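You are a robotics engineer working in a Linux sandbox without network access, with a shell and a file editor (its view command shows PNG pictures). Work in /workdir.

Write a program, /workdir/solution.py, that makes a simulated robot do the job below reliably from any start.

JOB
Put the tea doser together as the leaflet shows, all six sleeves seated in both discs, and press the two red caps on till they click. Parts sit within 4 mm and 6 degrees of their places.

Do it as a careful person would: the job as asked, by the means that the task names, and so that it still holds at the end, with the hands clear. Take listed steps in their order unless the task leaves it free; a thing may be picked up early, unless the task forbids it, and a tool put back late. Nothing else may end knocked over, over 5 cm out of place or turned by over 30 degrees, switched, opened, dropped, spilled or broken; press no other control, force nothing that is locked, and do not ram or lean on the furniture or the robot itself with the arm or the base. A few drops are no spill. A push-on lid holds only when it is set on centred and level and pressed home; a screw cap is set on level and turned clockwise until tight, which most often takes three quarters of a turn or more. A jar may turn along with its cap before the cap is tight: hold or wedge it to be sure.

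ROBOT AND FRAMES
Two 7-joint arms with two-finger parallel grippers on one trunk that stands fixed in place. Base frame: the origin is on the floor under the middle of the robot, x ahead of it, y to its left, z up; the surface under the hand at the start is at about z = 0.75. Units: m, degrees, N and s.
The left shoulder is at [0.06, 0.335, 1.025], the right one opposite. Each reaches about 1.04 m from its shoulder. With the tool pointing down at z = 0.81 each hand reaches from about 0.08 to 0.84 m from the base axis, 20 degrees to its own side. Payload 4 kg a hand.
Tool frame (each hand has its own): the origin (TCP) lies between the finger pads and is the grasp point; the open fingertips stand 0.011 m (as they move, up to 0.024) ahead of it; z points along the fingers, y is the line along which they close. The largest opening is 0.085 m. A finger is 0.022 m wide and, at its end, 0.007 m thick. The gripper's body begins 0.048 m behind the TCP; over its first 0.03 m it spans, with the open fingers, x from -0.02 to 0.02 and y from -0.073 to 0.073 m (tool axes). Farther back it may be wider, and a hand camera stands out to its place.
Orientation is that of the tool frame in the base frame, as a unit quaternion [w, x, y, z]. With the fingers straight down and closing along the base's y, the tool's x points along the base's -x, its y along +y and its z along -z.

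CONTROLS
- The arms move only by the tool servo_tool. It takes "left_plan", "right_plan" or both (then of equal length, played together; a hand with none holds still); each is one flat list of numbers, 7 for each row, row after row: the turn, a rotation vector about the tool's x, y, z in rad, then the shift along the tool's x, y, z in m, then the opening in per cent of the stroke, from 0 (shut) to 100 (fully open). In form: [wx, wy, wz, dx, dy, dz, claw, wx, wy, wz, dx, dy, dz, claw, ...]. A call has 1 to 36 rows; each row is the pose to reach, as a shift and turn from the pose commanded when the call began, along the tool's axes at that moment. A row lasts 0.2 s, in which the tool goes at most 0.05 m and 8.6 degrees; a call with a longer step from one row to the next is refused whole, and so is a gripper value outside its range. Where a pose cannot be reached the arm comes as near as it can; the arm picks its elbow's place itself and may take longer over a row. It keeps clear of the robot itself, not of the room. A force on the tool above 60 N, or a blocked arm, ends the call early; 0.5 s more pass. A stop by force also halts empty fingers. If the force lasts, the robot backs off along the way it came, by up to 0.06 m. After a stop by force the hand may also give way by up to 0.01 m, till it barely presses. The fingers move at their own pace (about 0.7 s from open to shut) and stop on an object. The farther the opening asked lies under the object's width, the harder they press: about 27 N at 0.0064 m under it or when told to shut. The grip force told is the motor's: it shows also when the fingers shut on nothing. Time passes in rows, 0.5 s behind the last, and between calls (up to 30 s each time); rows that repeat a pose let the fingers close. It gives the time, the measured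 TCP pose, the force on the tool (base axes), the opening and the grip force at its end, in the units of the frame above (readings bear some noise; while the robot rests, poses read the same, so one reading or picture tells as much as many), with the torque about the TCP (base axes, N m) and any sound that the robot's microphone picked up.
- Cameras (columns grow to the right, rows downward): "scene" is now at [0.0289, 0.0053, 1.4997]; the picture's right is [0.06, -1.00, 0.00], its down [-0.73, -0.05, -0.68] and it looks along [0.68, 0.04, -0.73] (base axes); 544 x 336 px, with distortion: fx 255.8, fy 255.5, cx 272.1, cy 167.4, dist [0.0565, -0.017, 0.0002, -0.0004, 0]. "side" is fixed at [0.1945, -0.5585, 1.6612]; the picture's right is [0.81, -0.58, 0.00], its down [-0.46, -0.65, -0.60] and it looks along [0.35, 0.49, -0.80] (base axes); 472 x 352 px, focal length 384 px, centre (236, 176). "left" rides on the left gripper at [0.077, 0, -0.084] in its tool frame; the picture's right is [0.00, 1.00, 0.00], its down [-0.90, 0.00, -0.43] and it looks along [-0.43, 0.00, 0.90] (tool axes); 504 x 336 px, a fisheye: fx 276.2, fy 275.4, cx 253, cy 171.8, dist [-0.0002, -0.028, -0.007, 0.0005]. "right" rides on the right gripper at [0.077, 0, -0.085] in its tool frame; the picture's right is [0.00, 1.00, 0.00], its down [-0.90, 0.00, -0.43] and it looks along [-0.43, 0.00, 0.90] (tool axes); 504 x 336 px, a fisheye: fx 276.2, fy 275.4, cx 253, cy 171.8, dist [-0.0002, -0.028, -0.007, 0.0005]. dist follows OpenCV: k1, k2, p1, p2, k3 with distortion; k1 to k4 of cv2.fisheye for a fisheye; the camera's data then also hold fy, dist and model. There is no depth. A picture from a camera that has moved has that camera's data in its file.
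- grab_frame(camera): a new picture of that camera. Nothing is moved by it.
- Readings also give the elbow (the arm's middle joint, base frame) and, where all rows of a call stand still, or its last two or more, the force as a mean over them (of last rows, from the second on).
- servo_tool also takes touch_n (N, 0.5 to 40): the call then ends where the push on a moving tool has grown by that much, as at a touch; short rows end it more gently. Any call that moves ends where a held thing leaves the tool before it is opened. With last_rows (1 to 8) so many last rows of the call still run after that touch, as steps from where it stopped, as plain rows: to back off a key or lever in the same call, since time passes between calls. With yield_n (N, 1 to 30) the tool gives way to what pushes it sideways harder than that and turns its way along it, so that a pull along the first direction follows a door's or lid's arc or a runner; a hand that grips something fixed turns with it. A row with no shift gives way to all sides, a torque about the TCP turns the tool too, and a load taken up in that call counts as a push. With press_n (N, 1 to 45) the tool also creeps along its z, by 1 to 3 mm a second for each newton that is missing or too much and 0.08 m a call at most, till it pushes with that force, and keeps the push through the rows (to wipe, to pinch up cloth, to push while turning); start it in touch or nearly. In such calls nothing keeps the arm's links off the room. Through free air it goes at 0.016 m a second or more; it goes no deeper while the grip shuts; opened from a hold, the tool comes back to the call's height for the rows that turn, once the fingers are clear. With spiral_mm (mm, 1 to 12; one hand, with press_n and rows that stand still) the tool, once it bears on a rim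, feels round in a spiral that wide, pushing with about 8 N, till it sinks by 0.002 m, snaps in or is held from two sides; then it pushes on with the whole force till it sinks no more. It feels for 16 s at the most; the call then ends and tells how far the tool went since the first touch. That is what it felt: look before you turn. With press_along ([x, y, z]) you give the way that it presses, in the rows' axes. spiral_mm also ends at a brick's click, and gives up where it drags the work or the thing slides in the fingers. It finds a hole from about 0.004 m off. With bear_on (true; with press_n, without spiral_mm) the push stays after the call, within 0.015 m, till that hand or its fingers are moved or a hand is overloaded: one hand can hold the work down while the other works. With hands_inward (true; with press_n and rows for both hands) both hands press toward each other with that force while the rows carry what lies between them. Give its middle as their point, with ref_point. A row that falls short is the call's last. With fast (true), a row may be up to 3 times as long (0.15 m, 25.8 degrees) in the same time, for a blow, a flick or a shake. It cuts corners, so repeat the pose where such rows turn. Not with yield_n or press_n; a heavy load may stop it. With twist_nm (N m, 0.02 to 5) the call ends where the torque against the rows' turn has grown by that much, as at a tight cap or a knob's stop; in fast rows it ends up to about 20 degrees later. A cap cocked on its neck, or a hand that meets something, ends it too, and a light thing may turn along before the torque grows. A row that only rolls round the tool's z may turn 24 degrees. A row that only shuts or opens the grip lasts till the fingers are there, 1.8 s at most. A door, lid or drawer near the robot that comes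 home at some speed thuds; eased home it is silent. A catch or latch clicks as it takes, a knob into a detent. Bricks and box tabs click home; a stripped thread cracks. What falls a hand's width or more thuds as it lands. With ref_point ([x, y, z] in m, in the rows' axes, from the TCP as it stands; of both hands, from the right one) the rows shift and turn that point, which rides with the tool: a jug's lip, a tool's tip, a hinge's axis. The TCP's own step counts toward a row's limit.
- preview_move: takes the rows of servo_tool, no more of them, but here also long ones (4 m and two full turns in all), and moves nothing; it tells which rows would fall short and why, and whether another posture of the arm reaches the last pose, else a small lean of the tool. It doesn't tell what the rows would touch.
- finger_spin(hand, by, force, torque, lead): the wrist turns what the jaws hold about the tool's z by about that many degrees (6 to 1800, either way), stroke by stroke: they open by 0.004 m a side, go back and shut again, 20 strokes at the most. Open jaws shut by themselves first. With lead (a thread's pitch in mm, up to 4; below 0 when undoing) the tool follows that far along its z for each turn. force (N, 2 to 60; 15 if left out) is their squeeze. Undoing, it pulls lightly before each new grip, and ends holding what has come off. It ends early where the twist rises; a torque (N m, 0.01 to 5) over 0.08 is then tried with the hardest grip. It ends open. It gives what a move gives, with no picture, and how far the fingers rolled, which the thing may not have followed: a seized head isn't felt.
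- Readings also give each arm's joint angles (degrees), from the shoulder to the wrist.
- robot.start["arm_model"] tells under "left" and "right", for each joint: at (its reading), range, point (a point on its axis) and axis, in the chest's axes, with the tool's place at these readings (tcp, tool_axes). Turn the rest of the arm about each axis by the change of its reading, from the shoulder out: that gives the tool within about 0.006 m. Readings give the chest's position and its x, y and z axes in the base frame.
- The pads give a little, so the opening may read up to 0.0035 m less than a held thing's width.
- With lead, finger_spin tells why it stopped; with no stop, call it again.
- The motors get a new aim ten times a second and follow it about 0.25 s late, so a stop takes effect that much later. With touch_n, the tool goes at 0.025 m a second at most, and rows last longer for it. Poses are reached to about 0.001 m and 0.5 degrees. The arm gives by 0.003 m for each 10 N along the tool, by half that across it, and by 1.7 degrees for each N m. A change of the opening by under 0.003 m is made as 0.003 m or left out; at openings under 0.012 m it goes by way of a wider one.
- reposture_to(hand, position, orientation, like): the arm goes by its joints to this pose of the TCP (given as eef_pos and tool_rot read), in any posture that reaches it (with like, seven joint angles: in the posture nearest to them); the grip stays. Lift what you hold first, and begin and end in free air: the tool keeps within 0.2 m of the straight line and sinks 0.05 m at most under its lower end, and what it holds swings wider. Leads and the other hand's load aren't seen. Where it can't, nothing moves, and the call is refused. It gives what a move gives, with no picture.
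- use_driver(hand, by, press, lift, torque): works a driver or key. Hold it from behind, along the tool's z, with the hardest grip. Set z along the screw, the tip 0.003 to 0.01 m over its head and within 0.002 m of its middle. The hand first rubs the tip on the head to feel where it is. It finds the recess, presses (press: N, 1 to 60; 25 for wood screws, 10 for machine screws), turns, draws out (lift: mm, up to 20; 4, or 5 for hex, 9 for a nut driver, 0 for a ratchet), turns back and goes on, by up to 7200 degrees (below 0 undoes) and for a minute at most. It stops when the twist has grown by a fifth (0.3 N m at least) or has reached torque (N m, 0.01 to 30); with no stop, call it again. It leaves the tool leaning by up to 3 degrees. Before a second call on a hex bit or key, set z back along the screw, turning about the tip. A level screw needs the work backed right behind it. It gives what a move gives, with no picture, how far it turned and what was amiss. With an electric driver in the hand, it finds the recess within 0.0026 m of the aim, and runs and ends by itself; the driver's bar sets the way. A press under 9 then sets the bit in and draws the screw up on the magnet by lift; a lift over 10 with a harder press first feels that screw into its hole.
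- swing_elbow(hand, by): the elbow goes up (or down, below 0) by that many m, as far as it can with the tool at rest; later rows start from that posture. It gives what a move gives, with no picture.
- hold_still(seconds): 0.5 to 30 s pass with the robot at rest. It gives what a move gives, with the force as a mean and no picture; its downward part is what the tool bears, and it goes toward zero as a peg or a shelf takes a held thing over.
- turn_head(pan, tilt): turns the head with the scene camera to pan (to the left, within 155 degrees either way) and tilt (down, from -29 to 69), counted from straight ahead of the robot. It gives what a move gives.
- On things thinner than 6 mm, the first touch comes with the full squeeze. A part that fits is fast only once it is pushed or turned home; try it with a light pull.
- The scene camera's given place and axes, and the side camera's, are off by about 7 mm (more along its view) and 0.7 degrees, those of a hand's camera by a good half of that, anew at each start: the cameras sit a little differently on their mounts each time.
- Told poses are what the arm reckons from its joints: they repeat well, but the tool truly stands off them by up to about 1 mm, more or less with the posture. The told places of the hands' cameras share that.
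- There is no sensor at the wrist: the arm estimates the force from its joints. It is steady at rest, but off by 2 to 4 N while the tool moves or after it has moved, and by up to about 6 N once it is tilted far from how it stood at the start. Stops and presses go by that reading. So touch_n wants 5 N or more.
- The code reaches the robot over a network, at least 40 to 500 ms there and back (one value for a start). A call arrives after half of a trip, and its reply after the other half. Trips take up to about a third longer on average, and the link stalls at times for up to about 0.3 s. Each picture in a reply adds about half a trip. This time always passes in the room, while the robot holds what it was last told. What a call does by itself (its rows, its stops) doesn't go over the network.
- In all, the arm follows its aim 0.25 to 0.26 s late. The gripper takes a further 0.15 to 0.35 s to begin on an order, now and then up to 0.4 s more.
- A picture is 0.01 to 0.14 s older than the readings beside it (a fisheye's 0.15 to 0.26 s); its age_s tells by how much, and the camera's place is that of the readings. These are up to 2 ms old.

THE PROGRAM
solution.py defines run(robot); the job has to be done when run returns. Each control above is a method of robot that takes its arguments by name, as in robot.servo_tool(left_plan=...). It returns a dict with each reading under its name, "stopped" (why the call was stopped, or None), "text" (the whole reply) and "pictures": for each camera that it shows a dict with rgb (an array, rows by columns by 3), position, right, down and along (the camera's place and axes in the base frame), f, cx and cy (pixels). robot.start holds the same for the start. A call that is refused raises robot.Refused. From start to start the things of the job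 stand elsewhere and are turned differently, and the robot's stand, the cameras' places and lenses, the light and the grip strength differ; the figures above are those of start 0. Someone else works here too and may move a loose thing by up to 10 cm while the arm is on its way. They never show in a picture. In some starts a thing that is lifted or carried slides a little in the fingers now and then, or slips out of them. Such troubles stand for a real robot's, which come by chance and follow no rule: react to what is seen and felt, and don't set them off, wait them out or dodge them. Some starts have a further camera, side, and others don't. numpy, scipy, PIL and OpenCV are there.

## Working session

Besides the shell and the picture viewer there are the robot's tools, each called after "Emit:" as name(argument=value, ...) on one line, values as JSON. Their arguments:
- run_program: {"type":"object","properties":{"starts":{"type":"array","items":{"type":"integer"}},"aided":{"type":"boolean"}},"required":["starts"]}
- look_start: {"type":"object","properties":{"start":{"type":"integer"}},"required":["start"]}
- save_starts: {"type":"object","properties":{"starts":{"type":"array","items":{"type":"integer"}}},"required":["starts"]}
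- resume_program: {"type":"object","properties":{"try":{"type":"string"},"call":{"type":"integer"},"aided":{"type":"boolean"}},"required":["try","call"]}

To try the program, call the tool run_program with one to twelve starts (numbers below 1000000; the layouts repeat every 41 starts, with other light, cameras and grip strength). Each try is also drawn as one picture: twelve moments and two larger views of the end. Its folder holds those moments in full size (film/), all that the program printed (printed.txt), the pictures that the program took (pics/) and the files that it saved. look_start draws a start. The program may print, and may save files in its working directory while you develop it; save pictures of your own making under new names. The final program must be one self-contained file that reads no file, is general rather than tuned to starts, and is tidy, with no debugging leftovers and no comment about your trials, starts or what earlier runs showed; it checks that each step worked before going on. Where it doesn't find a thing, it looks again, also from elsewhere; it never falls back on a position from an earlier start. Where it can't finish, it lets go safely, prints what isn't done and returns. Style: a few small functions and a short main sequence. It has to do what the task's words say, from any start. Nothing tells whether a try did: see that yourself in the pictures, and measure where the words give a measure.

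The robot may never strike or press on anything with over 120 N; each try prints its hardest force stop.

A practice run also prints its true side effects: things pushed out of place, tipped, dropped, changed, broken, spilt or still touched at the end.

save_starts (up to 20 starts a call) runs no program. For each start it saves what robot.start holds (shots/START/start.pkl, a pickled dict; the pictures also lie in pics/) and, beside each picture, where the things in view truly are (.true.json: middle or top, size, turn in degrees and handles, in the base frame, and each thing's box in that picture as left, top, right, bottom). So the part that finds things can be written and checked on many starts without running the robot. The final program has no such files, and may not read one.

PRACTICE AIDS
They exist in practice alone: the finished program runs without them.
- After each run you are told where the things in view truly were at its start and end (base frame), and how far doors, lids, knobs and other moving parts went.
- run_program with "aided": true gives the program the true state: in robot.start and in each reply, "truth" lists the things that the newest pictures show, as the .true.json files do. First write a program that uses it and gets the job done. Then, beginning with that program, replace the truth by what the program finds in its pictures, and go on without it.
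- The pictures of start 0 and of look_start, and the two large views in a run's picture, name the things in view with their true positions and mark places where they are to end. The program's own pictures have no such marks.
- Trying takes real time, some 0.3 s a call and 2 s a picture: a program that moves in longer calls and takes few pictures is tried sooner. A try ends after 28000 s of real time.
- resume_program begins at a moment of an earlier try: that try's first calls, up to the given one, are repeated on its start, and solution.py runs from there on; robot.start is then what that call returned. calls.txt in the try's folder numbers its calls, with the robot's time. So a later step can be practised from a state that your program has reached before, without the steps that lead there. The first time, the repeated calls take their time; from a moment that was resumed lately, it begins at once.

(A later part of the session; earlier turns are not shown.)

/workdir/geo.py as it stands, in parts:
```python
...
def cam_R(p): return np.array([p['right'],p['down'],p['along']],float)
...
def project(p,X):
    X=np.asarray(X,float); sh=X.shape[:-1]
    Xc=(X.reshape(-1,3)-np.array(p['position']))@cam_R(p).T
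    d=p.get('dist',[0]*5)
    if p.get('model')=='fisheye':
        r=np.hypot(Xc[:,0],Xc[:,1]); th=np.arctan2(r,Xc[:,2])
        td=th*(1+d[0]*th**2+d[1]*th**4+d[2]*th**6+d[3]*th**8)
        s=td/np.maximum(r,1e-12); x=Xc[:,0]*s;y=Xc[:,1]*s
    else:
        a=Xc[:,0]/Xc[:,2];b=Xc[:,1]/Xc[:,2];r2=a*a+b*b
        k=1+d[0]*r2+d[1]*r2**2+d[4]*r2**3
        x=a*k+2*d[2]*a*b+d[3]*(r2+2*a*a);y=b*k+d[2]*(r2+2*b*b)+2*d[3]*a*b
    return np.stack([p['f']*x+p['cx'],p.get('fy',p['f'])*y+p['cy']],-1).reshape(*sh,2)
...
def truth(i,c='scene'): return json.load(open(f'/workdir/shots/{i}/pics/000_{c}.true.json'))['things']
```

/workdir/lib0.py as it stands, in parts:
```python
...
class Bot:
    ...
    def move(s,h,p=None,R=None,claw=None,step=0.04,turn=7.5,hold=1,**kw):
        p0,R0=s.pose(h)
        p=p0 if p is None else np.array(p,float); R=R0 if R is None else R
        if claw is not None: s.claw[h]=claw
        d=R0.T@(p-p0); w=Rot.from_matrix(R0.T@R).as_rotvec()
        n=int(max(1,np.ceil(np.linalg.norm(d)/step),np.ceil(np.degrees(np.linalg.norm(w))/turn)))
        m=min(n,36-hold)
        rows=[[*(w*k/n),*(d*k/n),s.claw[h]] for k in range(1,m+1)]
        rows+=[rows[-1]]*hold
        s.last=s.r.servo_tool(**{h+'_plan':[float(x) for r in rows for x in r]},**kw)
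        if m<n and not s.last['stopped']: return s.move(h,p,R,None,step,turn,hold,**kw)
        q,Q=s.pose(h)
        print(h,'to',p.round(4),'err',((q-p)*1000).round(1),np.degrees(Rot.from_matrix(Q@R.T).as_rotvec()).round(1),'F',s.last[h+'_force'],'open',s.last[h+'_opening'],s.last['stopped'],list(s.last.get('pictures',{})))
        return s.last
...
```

```bash
cd /workdir; cat runs/004_start0/printed.txt | cut -c1-150 | head -16; python3 - <<'E'
from geo import *
L=pickle.load(open('runs/004_start0/log.pkl','rb'))
from PIL import Image
ims=[]
for k,(n,r) in enumerate(L):
    p=list(r['pictures'].values())[0]
    st=[t['centre'] for t in r['truth'] if t['name']=='doser stand']
    print(k,n,r['time'],st,r.get('right_joint angles'),r.get('left_joint angles'))
    im=p['rgb'][::-1,::-1].copy(); cv2.putText(im,str(k),(20,30),0,1,(255,255,0),2); ims.append(im)
while len(ims)%4: ims.append(ims[0]*0)
M=[np.hstack(ims[i:i+4]) for i in range(0,len(ims),4)]
Image.fromarray(np.vstack(M[:4])).save('tmp/a.png');Image.fromarray(np.vstack(M[4:])).save('tmp/b.png')
print(L[-1][1]['text'])
E
```

```text
left to [0.45 0.45 1.1 ] err [0.1 0.3 0.2] [0. 0. 0.] F [0.3, -0.4, -0.6] open 0.0853 None []
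right to [ 0.6032 -0.191   0.8306] err [ 0.3 -0.2 -0.3] [-0.   0.2 -0.1] F [-1.4, -0.5, 0.3] open 0.0853 None []
right to [ 0.5745 -0.191   0.839 ] err [ 0.5 -0.6  0.8] [ 0.  -0.3  0.3] F [0.1, 0.0, -1.0] open 0.0853 None []
right to [ 0.5982 -0.33    0.8306] err [-0.9 -0.2 -0.7] [ 0.2  0.2 -0.3] F [-2.3, -0.6, -0.3] open 0.0853 None []
right to [ 0.5695 -0.33    0.839 ] err [-0.2  0.4  0.5] [-0.1  0.1  0.1] F [-0.4, 1.4, -0.9] open 0.0853 None []
right to [ 0.7072 -0.33    0.8406] err [-29.1   0.1  -0.8] [-0.2 -5.4 -0.1] F [-1.9, -0.2, -0.1] open 0.0853 None []
right to [ 0.6785 -0.33    0.849 ] err [ 0.3 -0.3  1. ] [-0.  -0.2 -0.1] F [-0.4, 1.0, 0.0] open 0.0853 None []
right to [ 0.56 -0.25  0.95] err [-0.9 -0.1  0. ] [ 0.   0.5 -0.1] F [0.2, -0.6, -0.5] open 0.0853 None []
right to [ 0.6771 -0.174   0.9171] err [0.  0.2 0.8] [ 0.  -0.2  0.3] F [-0.3, 1.2, 0.0] open 0.0853 None []
right to [ 0.5  -0.2   0.95] err [ 0.7  0.4 -0.2] [ 0.  -0.2 -0.2] F [-0.6, 1.0, -0.2] open 0.0853 None []
right to [ 0.6258 -0.174   0.8792] err [-0.3  0.8 -0. ] [0.1 0.1 0. ] F [2.1, 1.3, -1.0] open 0.0853 None []
right to [ 0.5062 -0.2     0.8522] err [-0.2  0.1 -0.7] [ 0.2 -0.   0.1] F [2.5, 2.8, 1.4] open 0.0853 None []
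right to [ 0.5062 -0.31    0.8522] err [ 0.1 -0.6  0.7] [0.1 0.1 0. ] F [1.7, 2.4, -0.4] open 0.0853 None []
right to [ 0.4805 -0.0235  0.9285] err [ 0.   0.8 -0.5] [-0.3  0.2 -0.1] F [2.2, 2.2, 0.6] open 0.0853 None []
right to [ 0.547  -0.0842  0.9485] err [ 0.8 -0.2 -0. ] [ 0.1 -0.2 -0.1] F [-0.4, 3.0, -1.6] open 0.0853 None []
right to [ 0.64   -0.1008  0.9694] err [-0.5 -0.  -0.1] [ 0.  -0.2  0.4] F [-1.7, 1.2, 0.3] open 0.0853 None []Traceback (most recent call last):
  File "<stdin>", line 8, in <module>
KeyError: 'time'
```

View /workdir/tmp/a.png

```text
The path /workdir/tmp/a.png does not exist. Please provide a valid path.
```

View /workdir/tmp/b.png

```text
The path /workdir/tmp/b.png does not exist. Please provide a valid path.
```

View /workdir/runs/004_start0/film.png

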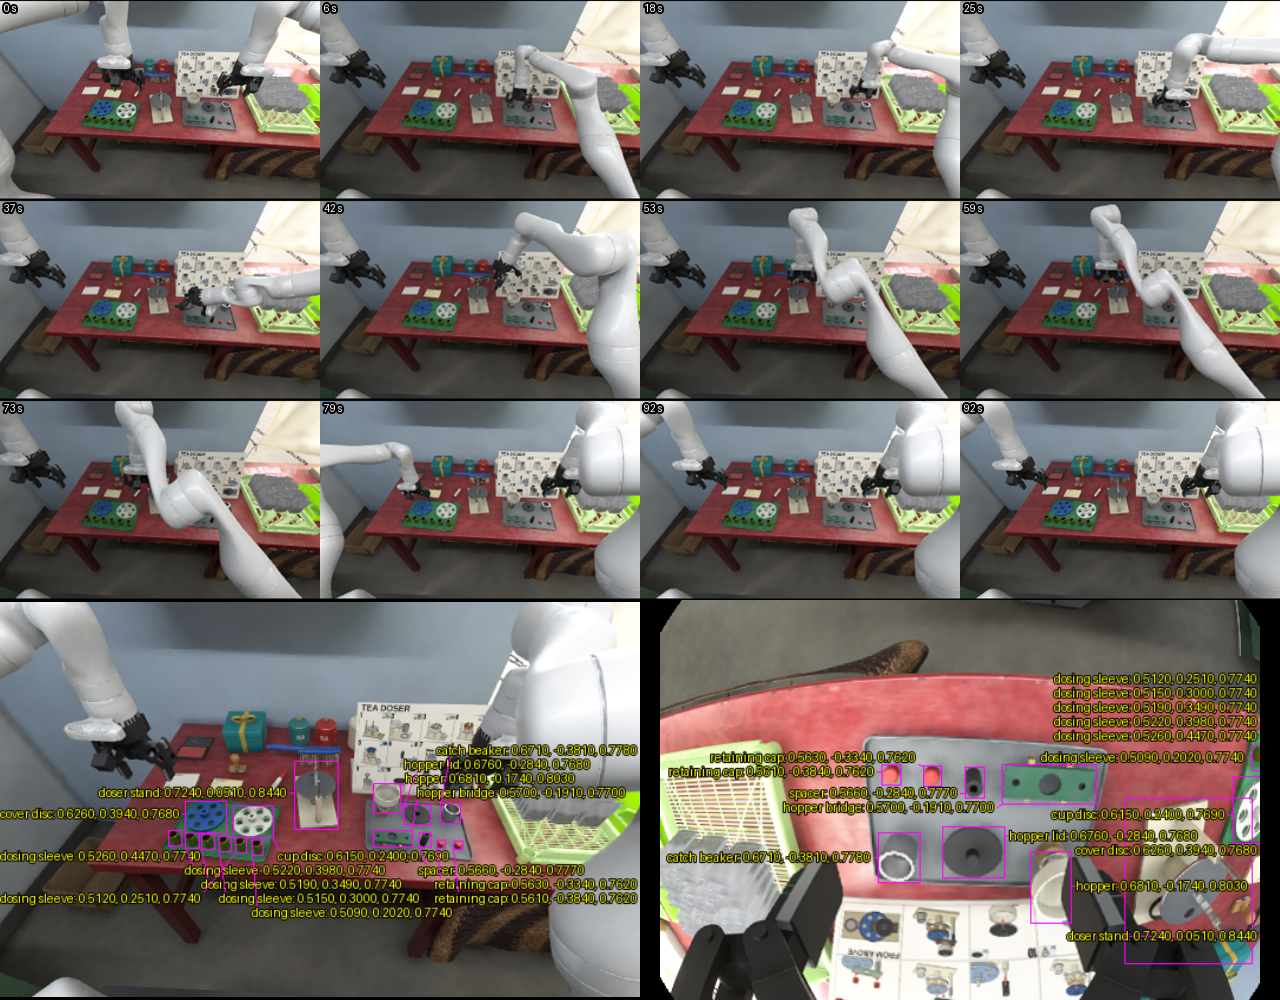

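```bash
cd /workdir; python3 - <<'E'
from geo import *
L=pickle.load(open('runs/004_start0/log.pkl','rb'))
from PIL import Image
ims=[]
for k,(n,r) in enumerate(L):
    p=list(r['pictures'].values())[0]
    st=[t['centre'] for t in r['truth'] if t['name']=='doser stand']
    print(k,n,st)
    im=p['rgb'][::-1,::-1].copy(); cv2.putText(im,str(k),(20,30),0,1,(255,255,0),2); ims.append(im)
while len(ims)%4: ims.append(ims[0]*0)
M=[np.hstack(ims[i:i+4]) for i in range(0,len(ims),4)]
Image.fromarray(np.vstack(M[:4])).save('tmp/a.png');Image.fromarray(np.vstack(M[4:])).save('tmp/b.png')
print(L[-1][1]['text'],L[-1][1].keys())
E
```

```text
0 bridge [[0.656, 0.027, 0.844]]
1 bridge [[0.656, 0.027, 0.844]]
2 caps [[0.656, 0.027, 0.844]]
3 caps [[0.656, 0.027, 0.844]]
4 lid [[0.656, 0.027, 0.844]]
5 lid [[0.656, 0.027, 0.844]]
6 hopper [[0.656, 0.027, 0.844]]
7 hopper [[0.656, 0.027, 0.844]]
8 trayside [[0.656, 0.027, 0.844]]
9 trayside [[0.656, 0.027, 0.844]]
10 standside [[0.724, 0.051, 0.844]]
11 standside [[0.724, 0.051, 0.844]]
12 standside [[0.724, 0.051, 0.844]]
13 standside [[0.724, 0.051, 0.844]]
14 standtop [[0.724, 0.051, 0.844]]
15 standtop [[0.724, 0.051, 0.844]]
16 standtop [[0.724, 0.051, 0.844]]
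17 standtop [[0.724, 0.051, 0.844]]
18 standtop [[0.724, 0.051, 0.844]]
19 cup [[0.724, 0.051, 0.844]]
20 cup [[0.724, 0.051, 0.844]]
21 cup [[0.724, 0.051, 0.844]]
22 cup [[0.724, 0.051, 0.844]]
23 cup [[0.724, 0.051, 0.844]]
24 cover [[0.724, 0.051, 0.844]]
25 cover [[0.724, 0.051, 0.844]]
26 cover [[0.724, 0.051, 0.844]]
27 cover [[0.724, 0.051, 0.844]]
28 cover [[0.724, 0.051, 0.844]]
taken dict_keys(['stopped', 'text', 'taken', 'truth', 'pictures'])
```

View /workdir/tmp/a.png

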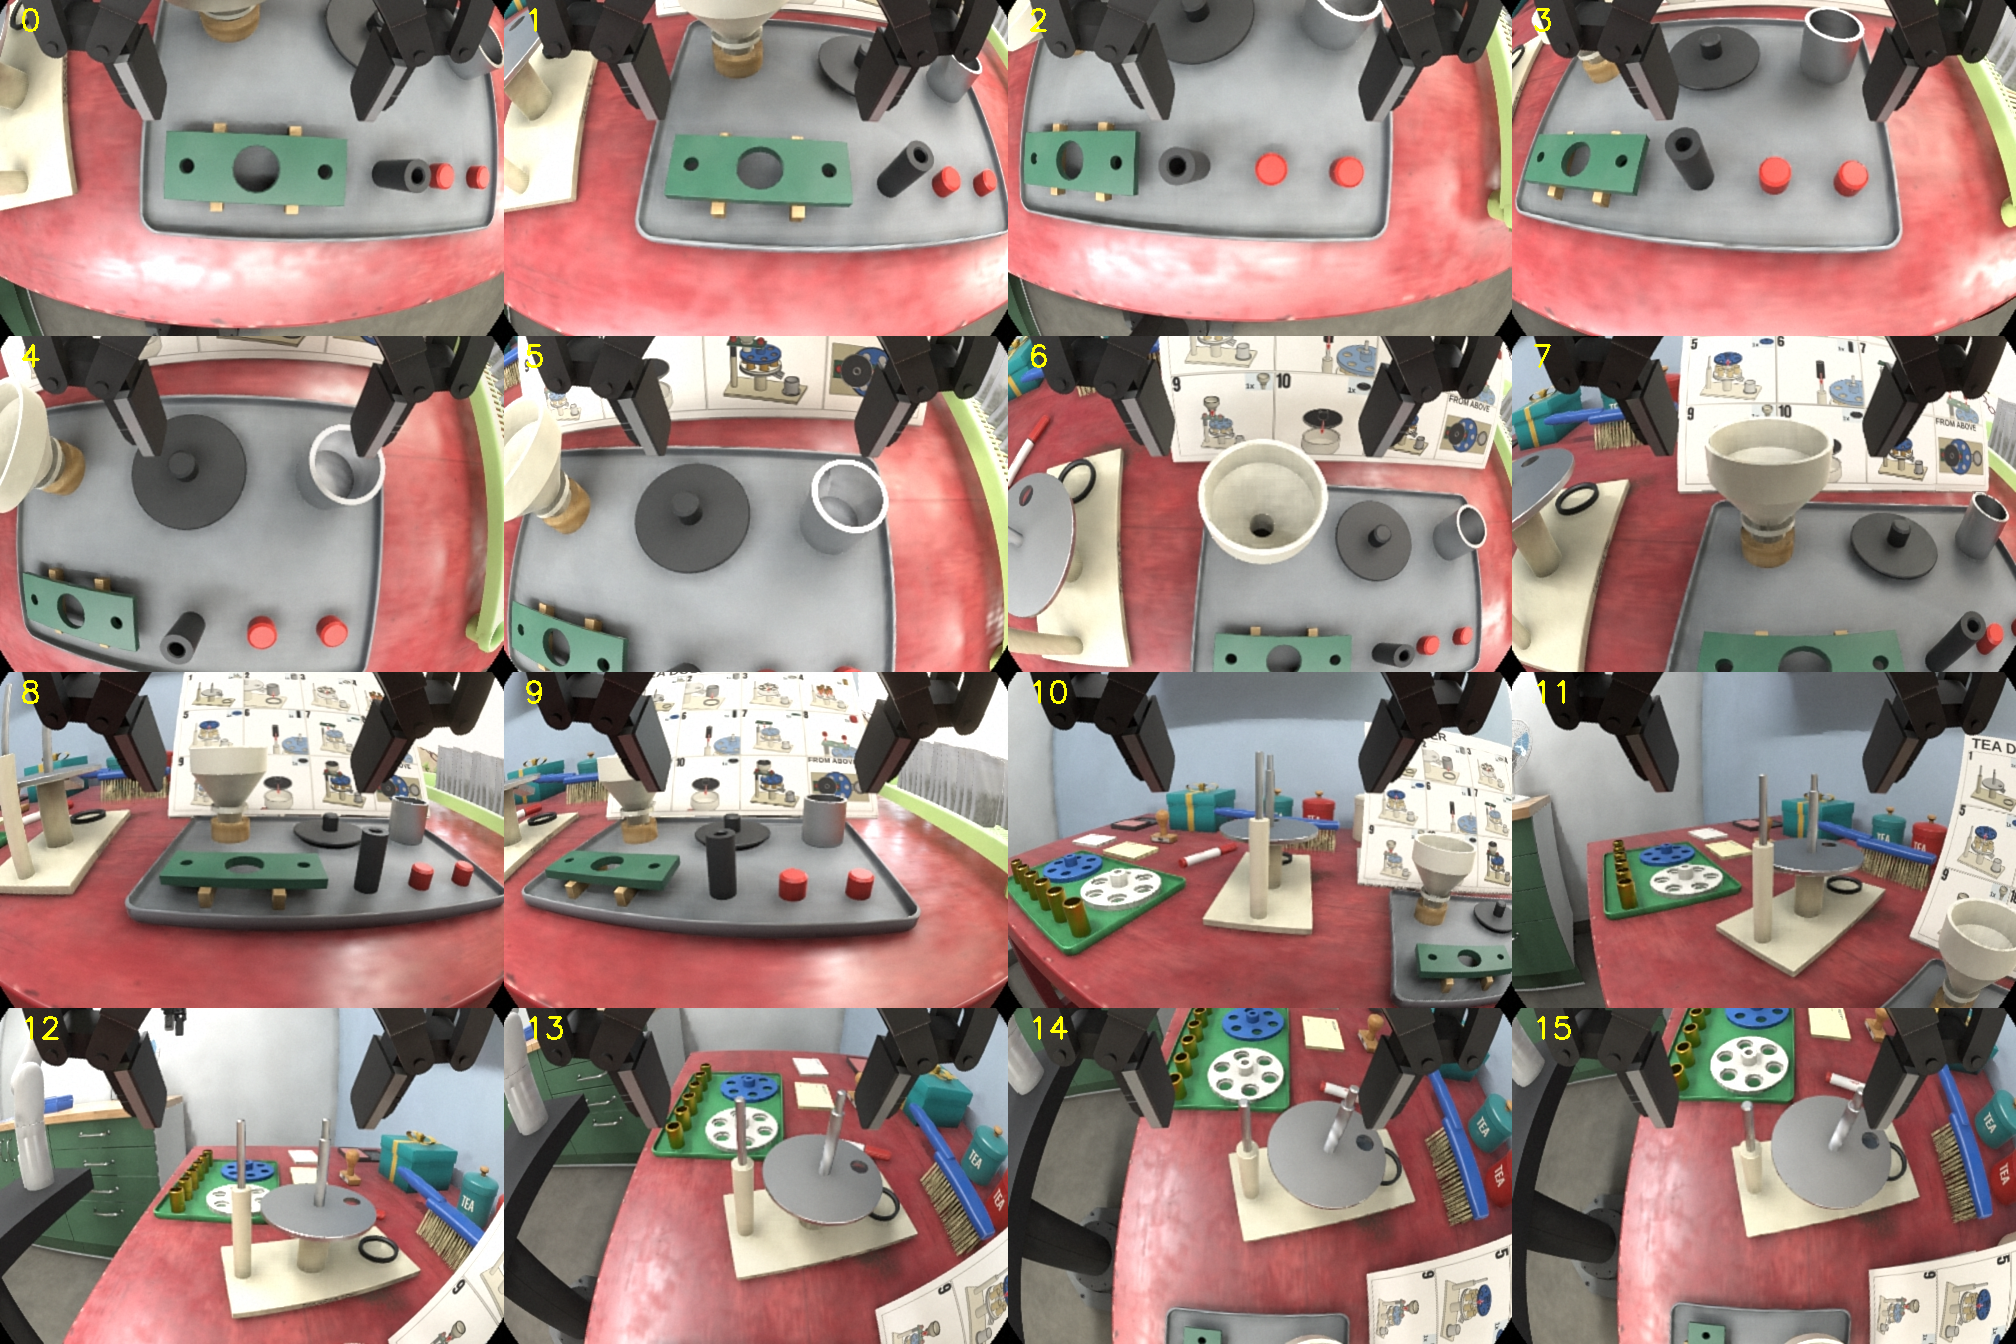

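View /workdir/tmp/b.png

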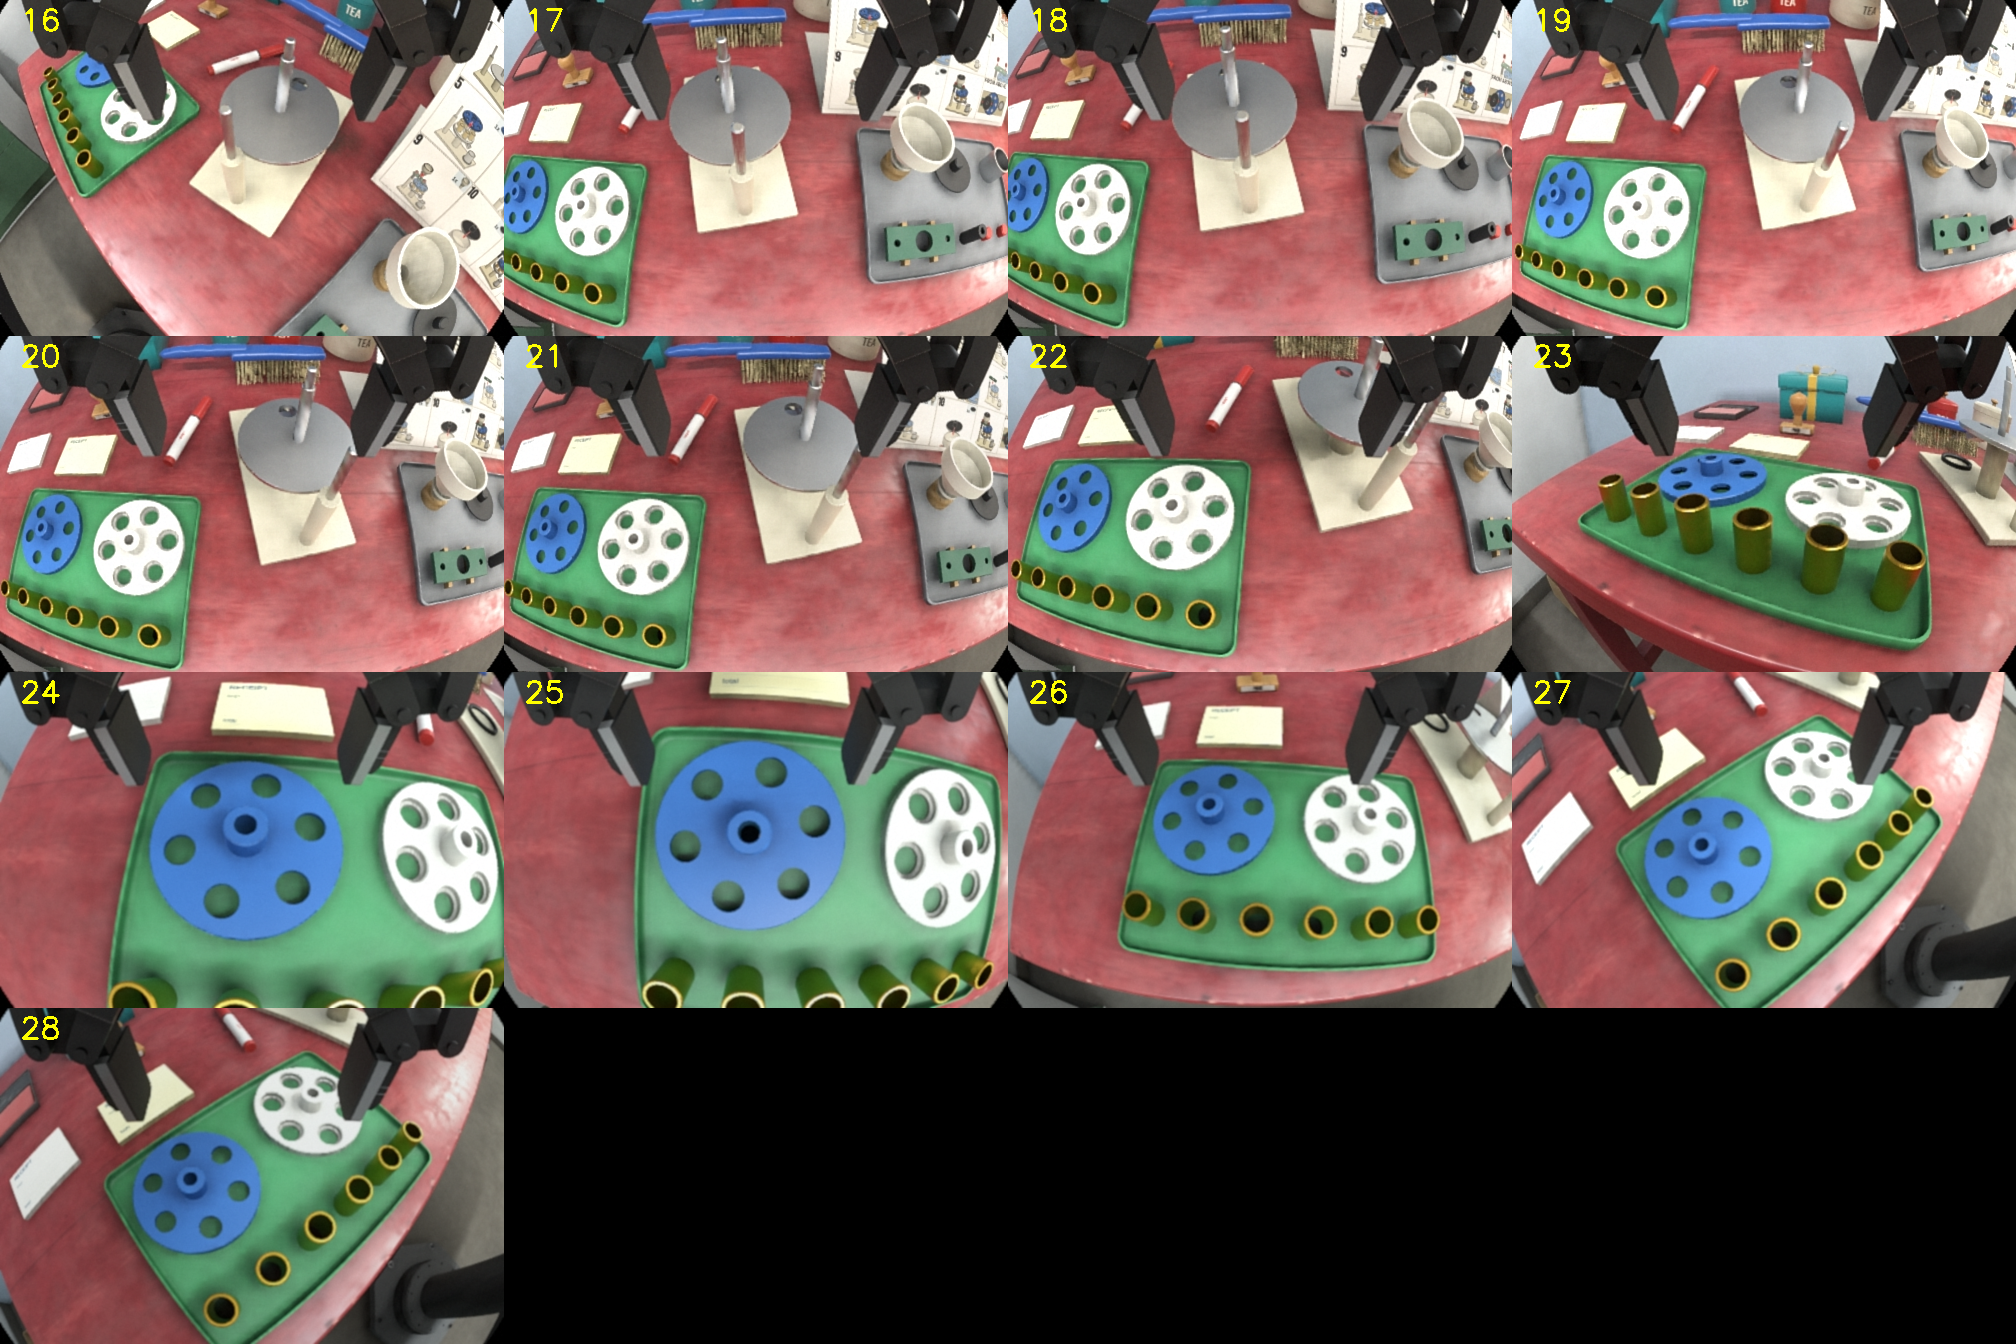

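```bash
cd /workdir
python3 - <<'E'
from geo import *
L=pickle.load(open('runs/004_start0/log.pkl','rb'))
from PIL import Image
def crop(k,u,v,w,h,s):
    p=list(L[k][1]['pictures'].values())[0]
    im=p['rgb'][::-1,::-1][v-h//2:v+h//2,u-w//2:u+w//2]
    return cv2.resize(im,None,fx=s,fy=s,interpolation=cv2.INTER_CUBIC)
a=np.hstack([crop(12,310,205,220,220,4),crop(7,262,150,176,176,5)])
b=np.hstack([crop(23,345,175,220,160,4),crop(9,290,180,220,160,4)])
Image.fromarray(np.vstack([a,b])).save('tmp/a.png')
import collections
S=collections.defaultdict(set)
for i in range(30):
    for t in truth(i): S[t['name']].add((tuple(t['size']),tuple(t['foot_top_z'])))
for k,v in S.items(): print(k,v)
E
```

```text
doser stand {((0.24, 0.128, 0.187), (0.75, 0.937))}
cup disc {((0.125, 0.124, 0.03), (0.754, 0.784))}
cover disc {((0.125, 0.124, 0.028), (0.754, 0.782))}
dosing sleeve {((0.026, 0.026, 0.04), (0.754, 0.794))}
spacer {((0.02, 0.02, 0.046), (0.754, 0.8))}
hopper bridge {((0.112, 0.042, 0.008), (0.766, 0.774))}
hopper {((0.08, 0.08, 0.098), (0.754, 0.852))}
hopper lid {((0.082, 0.082, 0.028), (0.754, 0.782))}
catch beaker {((0.046, 0.046, 0.048), (0.754, 0.802))}
retaining cap {((0.02, 0.02, 0.017), (0.754, 0.771))}
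```

View /workdir/tmp/a.png

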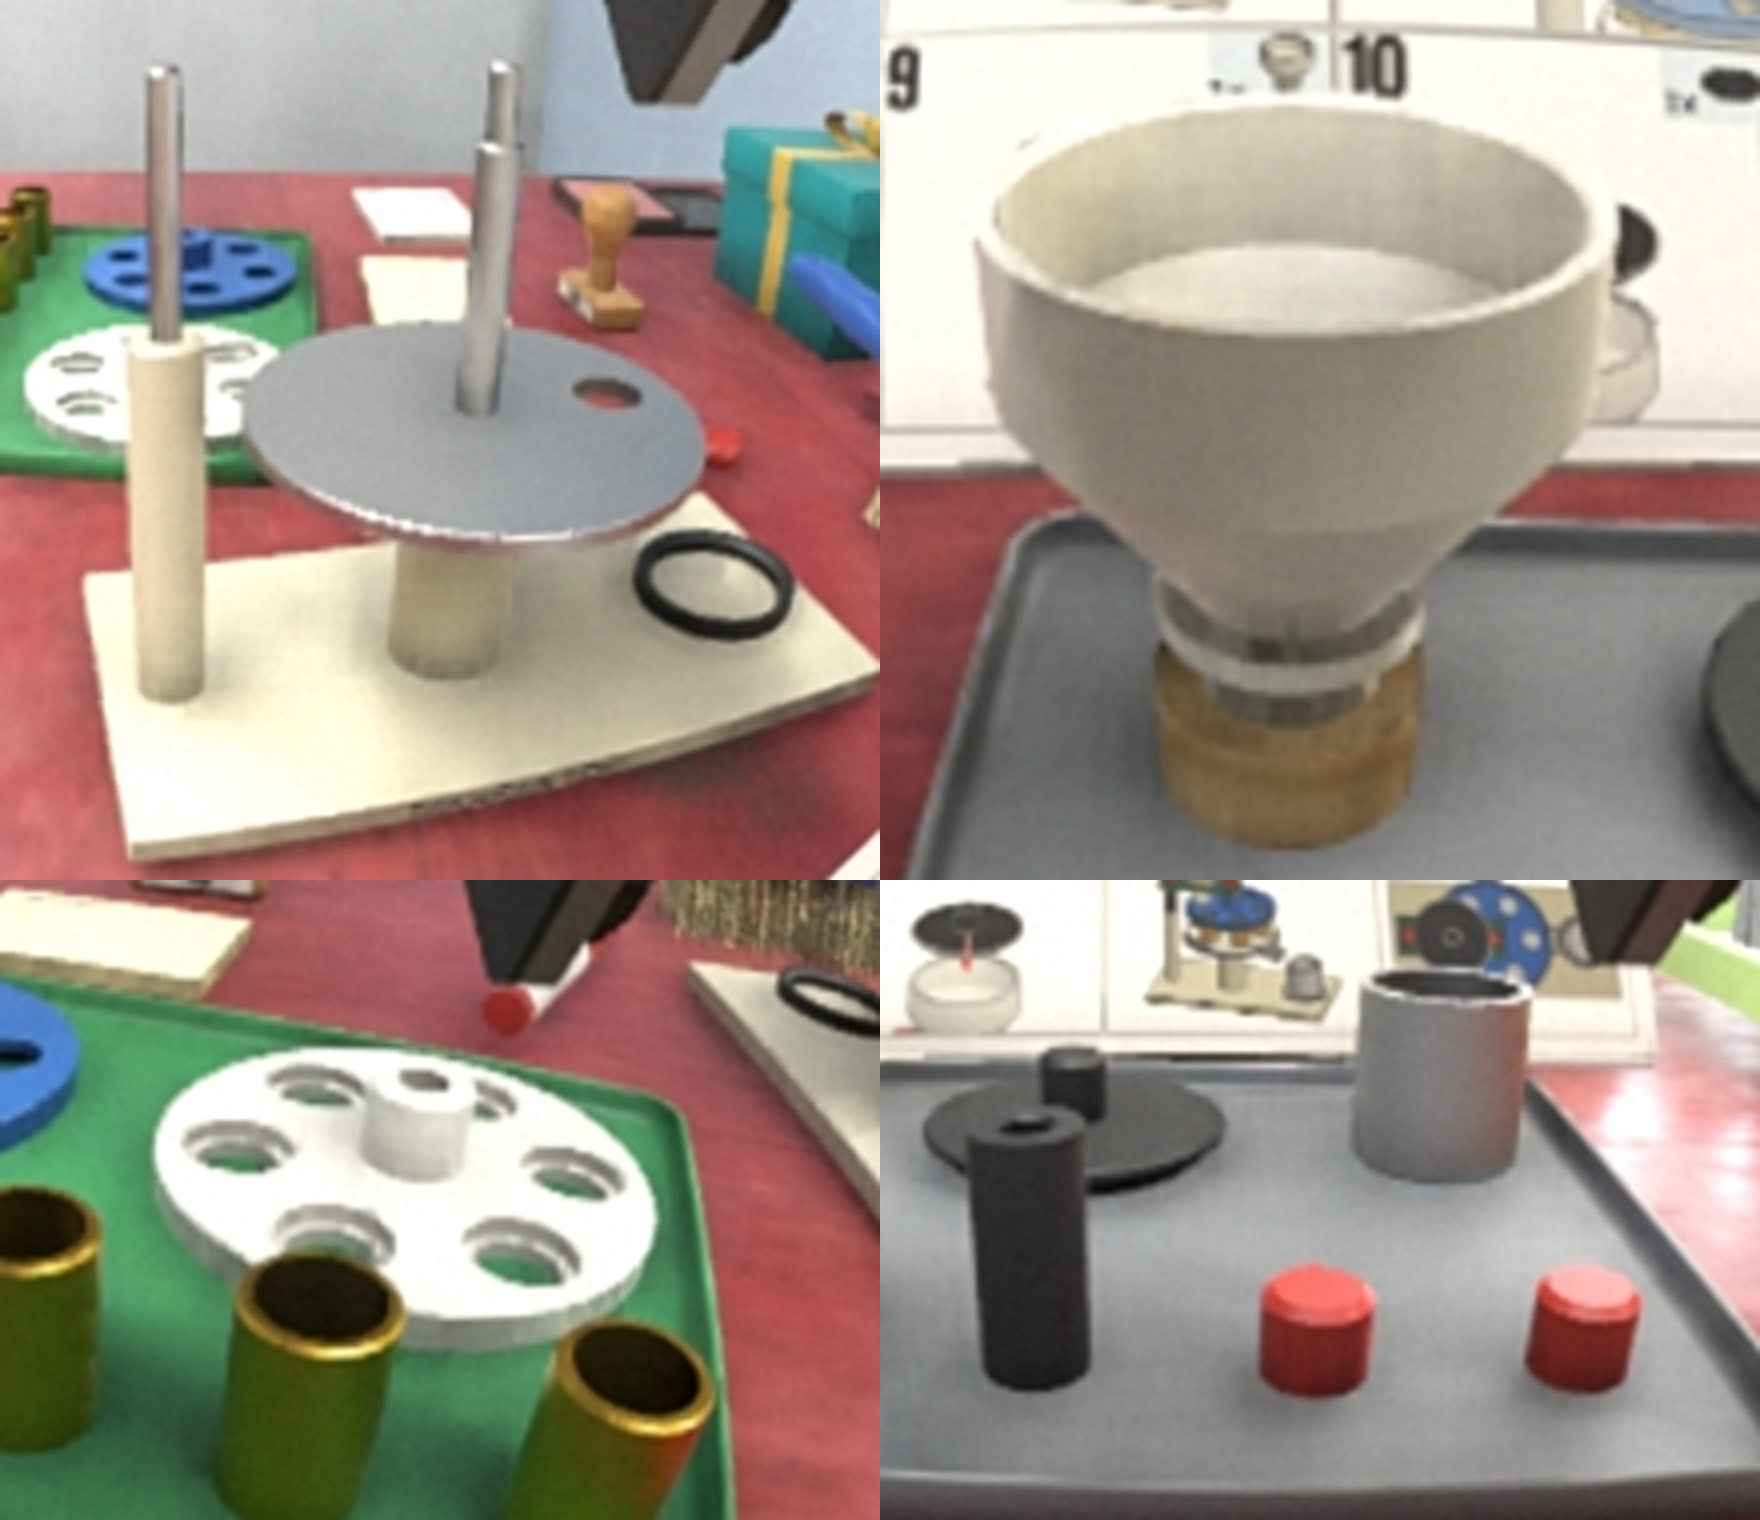

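```bash
cd /workdir; cat > meas.py <<'E'
from geo import *
from scipy.spatial.transform import Rotation as Rot
from PIL import Image
def rz(d): return Rot.from_euler('z',d,degrees=True).as_matrix()
def outline(shape,eye,n=40):
    P=[];T=[];G=[]
    a=np.arange(n)*2*np.pi/n; C=np.c_[np.cos(a),np.sin(a),0*a]; S=np.c_[-np.sin(a),np.cos(a),0*a]
    for g,s in enumerate(shape):
        k=s[0];n0=sum(map(len,P))
        if k in('hole','drum','top'):
            x,y,r=s[1:4]
            for z in (s[4:6] if k=='drum' else s[-1:]): P.append(C*r+[x,y,z]);T.append(S)
        if k in('drum','top'):
            d=eye[:2]-[x,y];b=np.arctan2(d[1],d[0]);c=np.arccos(min(1,r/np.hypot(*d)))
            for e in(b+c,b-c):
                zz=np.linspace(s[4],s[5],12)[1:-1];P.append(np.c_[0*zz+x+r*np.cos(e),0*zz+y+r*np.sin(e),zz]);T.append(np.tile([0,0,1.],(10,1)))
        if k=='box':
            x0,x1,y0,y1,z0,z1=s[1:]
            for z in(z0,z1):
                c=np.array([[x0,y0,z],[x1,y0,z],[x1,y1,z],[x0,y1,z]])
                for i in range(4):
                    d=c[(i+1)%4]-c[i];P.append(c[i]+np.linspace(.05,.95,20)[:,None]*d);T.append(np.tile(d/np.linalg.norm(d),(20,1)))
        G+= [g]*(sum(map(len,P))-n0)
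    return np.vstack(P),np.vstack(T),np.array(G)
def hidden(shape,P,eye,eps=0.15):
    D=eye-P;H=np.zeros(len(P),bool);D=np.where(abs(D)<1e-9,1e-9,D)
    for s in shape:
        if s[0] in('drum','top'):
            x,y,r,z0,z1=s[1:]
            t=np.sort(np.c_[(z0+eps-P[:,2])/D[:,2],(z1-eps-P[:,2])/D[:,2]],1).clip(0,1)
            Q=P[:,:2]-[x,y];tm=(-(Q*D[:,:2]).sum(1)/(D[:,:2]**2).sum(1)).clip(t[:,0],t[:,1])
            H|=(t[:,1]>t[:,0])&(np.linalg.norm(Q+tm[:,None]*D[:,:2],axis=1)<r-eps)
        if s[0]=='box':
            lo=(np.array(s[1::2])+eps-P)/D;hi=(np.array(s[2::2])-eps-P)/D
            H|=np.minimum(lo,hi).max(1).clip(0)<np.maximum(lo,hi).min(1).clip(None,1)
    return H
def search(img,uv,nr,reach):
    s=np.arange(-reach-1,reach+1.01,.25);tg=np.c_[-nr[:,1],nr[:,0]];pr=0
    for o in(-1,0,1):
        m=(uv[:,None]+o*tg[:,None]+s[None,:,None]*nr[:,None]).astype(np.float32)
        pr=pr+cv2.remap(img,m[...,0],m[...,1],cv2.INTER_LINEAR)/3
    g=np.linalg.norm(pr[:,6:]-pr[:,:-6],axis=2);s=s[3:-3]
    pk=np.zeros_like(g);pk[:,1:-1]=g[:,1:-1]*(g[:,1:-1]>=g[:,:-2])*(g[:,1:-1]>g[:,2:])
    i=(pk*np.exp(-(s/reach)**2)).argmax(1).clip(1,len(s)-2);k=np.arange(len(g))
    a,b,c=g[k,i-1],g[k,i],g[k,i+1]
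    return s[i]+.125*((a-c)/np.minimum(a-2*b+c,-1e-6)).clip(-1,1),pk[k,i]
def ring6(f): return [f(np.cos(k*np.pi/3),np.sin(k*np.pi/3)) for k in range(6)]
def shapes(q):
    return dict(
    stand=[('box',q['bx0'],q['bx1'],-q['by'],q['by'],0,q['bz']),('drum',0,0,q['colr'],q['bz'],q['pz0']),('drum',0,0,q['pr'],q['pz0'],q['pz1']),('hole',q['ox'],0,q['or'],q['pz1']),
      ('drum',0,0,q['sr'],q['pz1'],q['sz']),('drum',0,0,q['s2r'],q['sz'],q['topz']),('drum',q['px'],0,q['por'],q['bz'],q['poz']),('drum',q['px'],0,q['pinr'],q['poz'],q['topz']),
      ('drum',q['rx'],0,q['rr'],q['bz'],q['rz']),('hole',q['rx'],0,q['ri'],q['rz'])],
    cup=[('drum',0,0,q['cr'],0,q['cz']),('drum',0,0,q['chr'],q['cz'],q['chz']),('hole',0,0,q['cbr'],q['chz'])]+ring6(lambda c,s:('hole',q['cpc']*c,q['cpc']*s,q['cpr'],q['cz'])),
    cover=[('drum',0,0,q['vr'],0,q['vz']),('drum',0,0,q['vhr'],q['vz'],q['vhz']),('hole',0,0,q['vbr'],q['vhz'])]+ring6(lambda c,s:('hole',q['vpc']*c,q['vpc']*s,q['vpr'],q['vz'])),
    sleeve=[('drum',0,0,q['slr'],0,q['slz']),('hole',0,0,q['sli'],q['slz'])],
    spacer=[('drum',0,0,q['spr'],0,q['spz']),('hole',0,0,q['spi'],q['spz'])],
    bridge=[('box',-q['brl'],q['brl'],-q['brw'],q['brw'],12,q['brz']),('hole',q['brc'],0,q['brr'],q['brz']),('hole',q['br1'],0,q['brp'],q['brz']),('hole',q['br2'],0,q['brp2'],q['brz'])],
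    hopper=[('top',0,0,q['hr'],q['hz0'],q['hz']),('hole',0,0,q['hi'],q['hz'])],
    lid=[('top',0,0,q['lr'],q['lz0'],q['lz']),('drum',0,0,q['kr'],q['lz'],q['kz'])],
    beaker=[('drum',0,0,q['ber'],0,q['bez']),('hole',0,0,q['bei'],q['bez'])],
    cap=[('drum',0,0,q['car'],0,q['caz'])])
q=dict(bx0=-105,bx1=135,by=60,bz=10,colr=17,pz0=75,pz1=80,pr=64,ox=42,sr=6,sz=168,s2r=4,topz=187,px=-86,por=9.5,poz=118,pinr=4,rx=100,rr=28,rz=16,ri=24,
 cr=62,cz=12,chr=13,chz=30,cbr=6.5,cpc=42,cpr=14,vr=62,vz=10,vhr=13,vhz=28,vbr=6.5,vpc=42,vpr=10,slr=13,slz=40,sli=10,spr=10,spz=46,spi=4.5,
 brl=56,brw=21,brz=20,brc=0,brr=14,br1=-43,br2=43,brp=4.5,brp2=4.5,hr=40,hz0=75,hz=98,hi=37,lr=41,lz0=8,lz=12,kr=8,kz=28,ber=23,bez=48,bei=20,car=10,caz=16)
q['or']=10
def cam(p,q,h):
    R=Rot.from_rotvec(np.radians([q[h+'r%d'%i] for i in range(3)])).as_matrix()@cam_R(p)
    o=np.array(p['position'])*1000+np.array([q[h+'t%d'%i] for i in range(3)])@cam_R(p)
    return dict(p,position=o,right=R[0],down=R[1],along=R[2],f=p['f']*(1+q[h+'f']/100),fy=p['fy']*(1+q[h+'f']/100))
def place(q,o): return rz(q[o+'a']),np.array([q[o+'x_'],q[o+'y_'],q[o+'z_']])
E
cat > meas1.py <<'E'
from meas import *
import sys
L=pickle.load(open('runs/004_start0/log.pkl','rb'))
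nm={'doser stand':'stand','cup disc':'cup','cover disc':'cover','dosing sleeve':'sleeve','spacer':'spacer','hopper bridge':'bridge','hopper':'hopper','hopper lid':'lid','catch beaker':'beaker','retaining cap':'cap'}
objs={}
for i,t in enumerate(truth(0)):
    o=f'o{i}';objs[o]=nm[t['name']];c=np.array(t['centre'])*1000
    if i==0: c=np.array([724,51,0])-rz(11)@[15,0,0]
    q.update({o+'x_':c[0],o+'y_':c[1],o+'z_':750 if i==0 else 754,o+'a':t['yaw']})
for h in('left','right'):
    for k in 'r0 r1 r2 t0 t1 t2 f'.split(): q[h+k]=0.
views=[(k,*list(r['pictures'].items())[0]) for k,(n,r) in enumerate(L) if k not in(15,21,18,28)]
IM={k:cv2.GaussianBlur(p['rgb'].astype(np.float32),(0,0),.6) for k,h,p in views}
def pts(q,S,p,h,o):
    c=cam(p,q,h);R,t=place(q,o);eye=(c['position']-t)@R
    P,T,G=outline(S[objs[o]],eye);return c,P,T,eye,R,t
def match(q,reach):
    S=shapes(q);M=[]
    for k,h,p in views:
        for o in objs:
            if o=='o0' and k<10: continue
            c,P,T,eye,R,t=pts(q,S,p,h,o)
            if np.linalg.norm(eye)>(400 if o=='o0' else 300): continue
            W=P@R.T+t;uv=project(c,W);tg=project(c,W+.1*T@R.T)-uv;tg/=np.linalg.norm(tg,axis=1)[:,None]+1e-12;nr=np.c_[-tg[:,1],tg[:,0]]
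            ok=(uv[:,0]>25)&(uv[:,0]<480)&(uv[:,1]>8)&(uv[:,1]<328)&~((uv[:,1]>208)&(abs(uv[:,0]-253)>80))
            for o2 in objs:
                if o2=='o0' and k<10: continue
                R2,t2=place(q,o2);ok&=~hidden(S[objs[o2]],(W-t2)@R2,(c['position']-t2)@R2)
            if ok.sum()<15: continue
            d,g=search(IM[k],uv[ok],nr[ok],reach)
            M.append((k,h,p,o,ok,uv[ok]+d[:,None]*nr[ok],nr[ok],np.minimum(g/25,1)))
    return M
def res(q,M,only=None):
    S=shapes(q);r=[]
    for k,h,p,o,ok,uv,nr,w in M:
        c,P,T,eye,R,t=pts(q,S,p,h,o);r.append(((project(c,P[ok]@R.T+t)-uv)*nr).sum(1))
    return np.concatenate(r)
def solve(keys,reach,its):
    for it in range(its):
        M=match(q,reach);w0=np.concatenate([m[-1] for m in M]);r=res(q,M);J=[]
        for key in keys:
            q[key]+=.01;J.append((res(q,M)-r)/.01);q[key]-=.01
        J=np.array(J).T;x=np.zeros(len(keys))
        for _ in range(10):
            w=w0/(1+((r+J@x)/(reach/4))**2)**2
            x=-np.linalg.solve(J.T@(J*w[:,None])+np.eye(len(keys))*.05,J.T@(w*r))
        for key,v in zip(keys,x): q[key]+=v
        print(reach,len(r),np.median(abs(r+J@x)).round(3),flush=True)
dims=list(q)[:list(q).index('or')+1]
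camk=[h+k for h in('left','right') for k in 'r0 r1 r2 t0 t1 t2'.split()]
posk=[o+k for o in objs for k in('x_','y_')]+['o0a','o1a','o2a','o10a']
solve(camk,10,3);solve(camk+posk,6,2)
solve(camk+posk+[d for d in dims if d not in('hz0','lz0','bx0')],6,3)
solve(camk+posk+[d for d in dims if d not in('hz0','lz0')],3.5,3)
solve(camk+posk+[d for d in dims if d not in('hz0','lz0')],2,2)
print({k:round(float(v),2) for k,v in q.items()})
pickle.dump(q,open('tmp/q.pkl','wb'))
M=match(q,2);S=shapes(q);out=[]
for k,h,p in views:
    if k not in(1,9,12,14,23,7): continue
    im=cv2.resize(p['rgb'],None,fx=2,fy=2,interpolation=cv2.INTER_CUBIC)
    for m in M:
        if m[0]==k:
            c,P,T,eye,R,t=pts(q,S,p,h,m[3])
            for u,v in project(c,P[m[4]]@R.T+t): cv2.circle(im,(int((u*2+.5)*16),int((v*2+.5)*16)),14,(255,0,255),-1,cv2.LINE_AA,4)
    out.append(im[::-1,::-1])
Image.fromarray(np.vstack([np.hstack(out[i:i+2]) for i in(0,2,4)])).save('tmp/a.png')
E
time OMP_NUM_THREADS=1 python3 meas1.py
```

```text
10 16133 1.423
10 16290 1.152
10 16302 1.15
6 16304 0.778
6 16351 0.752
6 16573 0.538
6 16526 0.506
6 16528 0.46
3.5 16563 0.349
3.5 16544 0.337
3.5 16546 0.337
2 16549 0.307
2 16539 0.305
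{'bx0': -104.41, 'bx1': 135.85, 'by': 60.13, 'bz': 11.15, 'colr': 17.82, 'pz0': 88.2, 'pz1': 93.64, 'pr': 64.02, 'ox': 41.83, 'sr': 6.05, 'sz': 166.01, 's2r': 3.88, 'topz': 185.65, 'px': -84.19, 'por': 9.84, 'poz': 120.82, 'pinr': 3.84, 'rx': 101.98, 'rr': 28.51, 'rz': 11.57, 'ri': 23.22, 'cr': 62.06, 'cz': 8.7, 'chr': 12.44, 'chz': 29.67, 'cbr': 5.98, 'cpc': 41.97, 'cpr': 13.3, 'vr': 62.08, 'vz': 9.18, 'vhr': 12.84, 'vhz': 27.34, 'vbr': 6.23, 'vpc': 42.22, 'vpr': 10.23, 'slr': 12.69, 'slz': 39.99, 'sli': 9.99, 'spr': 9.89, 'spz': 46.29, 'spi': 5.14, 'brl': 55.72, 'brw': 20.87, 'brz': 20.49, 'brc': 0.05, 'brr': 14.09, 'br1': -41.94, 'br2': 41.94, 'brp': 4.46, 'brp2': 4.62, 'hr': 40.58, 'hz0': 75.0, 'hz': 96.16, 'hi': 36.99, 'lr': 40.89, 'lz0': 8.0, 'lz': 9.8, 'kr': 8.69, 'kz': 25.94, 'ber': 23.22, 'bez': 47.5, 'bei': 19.69, 'car': 9.92, 'caz': 14.68, 'or': 10.16, 'o0x_': 707.7, 'o0y_': 51.45, 'o0z_': 750.0, 'o0a': 10.71, 'o1x_': 614.48, 'o1y_': 243.94, 'o1z_': 754.0, 'o1a': -78.89, 'o2x_': 625.2, 'o2y_': 397.92, 'o2z_': 754.0, 'o2a': -78.94, 'o3x_': 524.16, 'o3y_': 450.62, 'o3z_': 754.0, 'o3a': -94.0, 'o4x_': 520.88, 'o4y_': 401.57, 'o4z_': 754.0, 'o4a': -94.0, 'o5x_': 517.62, 'o5y_': 352.56, 'o5z_': 754.0, 'o5a': -94.0, 'o6x_': 514.33, 'o6y_': 303.69, 'o6z_': 754.0, 'o6a': -94.0, 'o7x_': 510.96, 'o7y_': 254.76, 'o7z_': 754.0, 'o7a': -94.0, 'o8x_': 507.56, 'o8y_': 205.65, 'o8z_': 754.0, 'o8a': -94.0, 'o9x_': 564.57, 'o9y_': -281.58, 'o9z_': 754.0, 'o9a': -93.0, 'o10x_': 568.7, 'o10y_': -188.88, 'o10z_': 754.0, 'o10a': -92.58, 'o11x_': 680.37, 'o11y_': -170.75, 'o11z_': 754.0, 'o11a': -93.0, 'o12x_': 674.39, 'o12y_': -280.74, 'o12z_': 754.0, 'o12a': -93.0, 'o13x_': 670.42, 'o13y_': -378.68, 'o13z_': 754.0, 'o13a': -93.0, 'o14x_': 562.15, 'o14y_': -331.52, 'o14z_': 754.0,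 'o14a': -93.0, 'o15x_': 559.91, 'o15y_': -381.5, 'o15z_': 754.0, 'o15a': -93.0, 'leftr0': -0.2, 'leftr1': 0.01, 'leftr2': 0.08, 'leftt0': 0.82, 'leftt1': -2.48, 'leftt2': 3.22, 'leftf': 0.0, 'rightr0': 0.17, 'rightr1': 0.09, 'rightr2': -0.01, 'rightt0': 4.68, 'rightt1': 1.63, 'rightt2': 2.19, 'rightf': 0.0}
real	0m36.138s
user	0m35.606s
sys	0m0.356s
```

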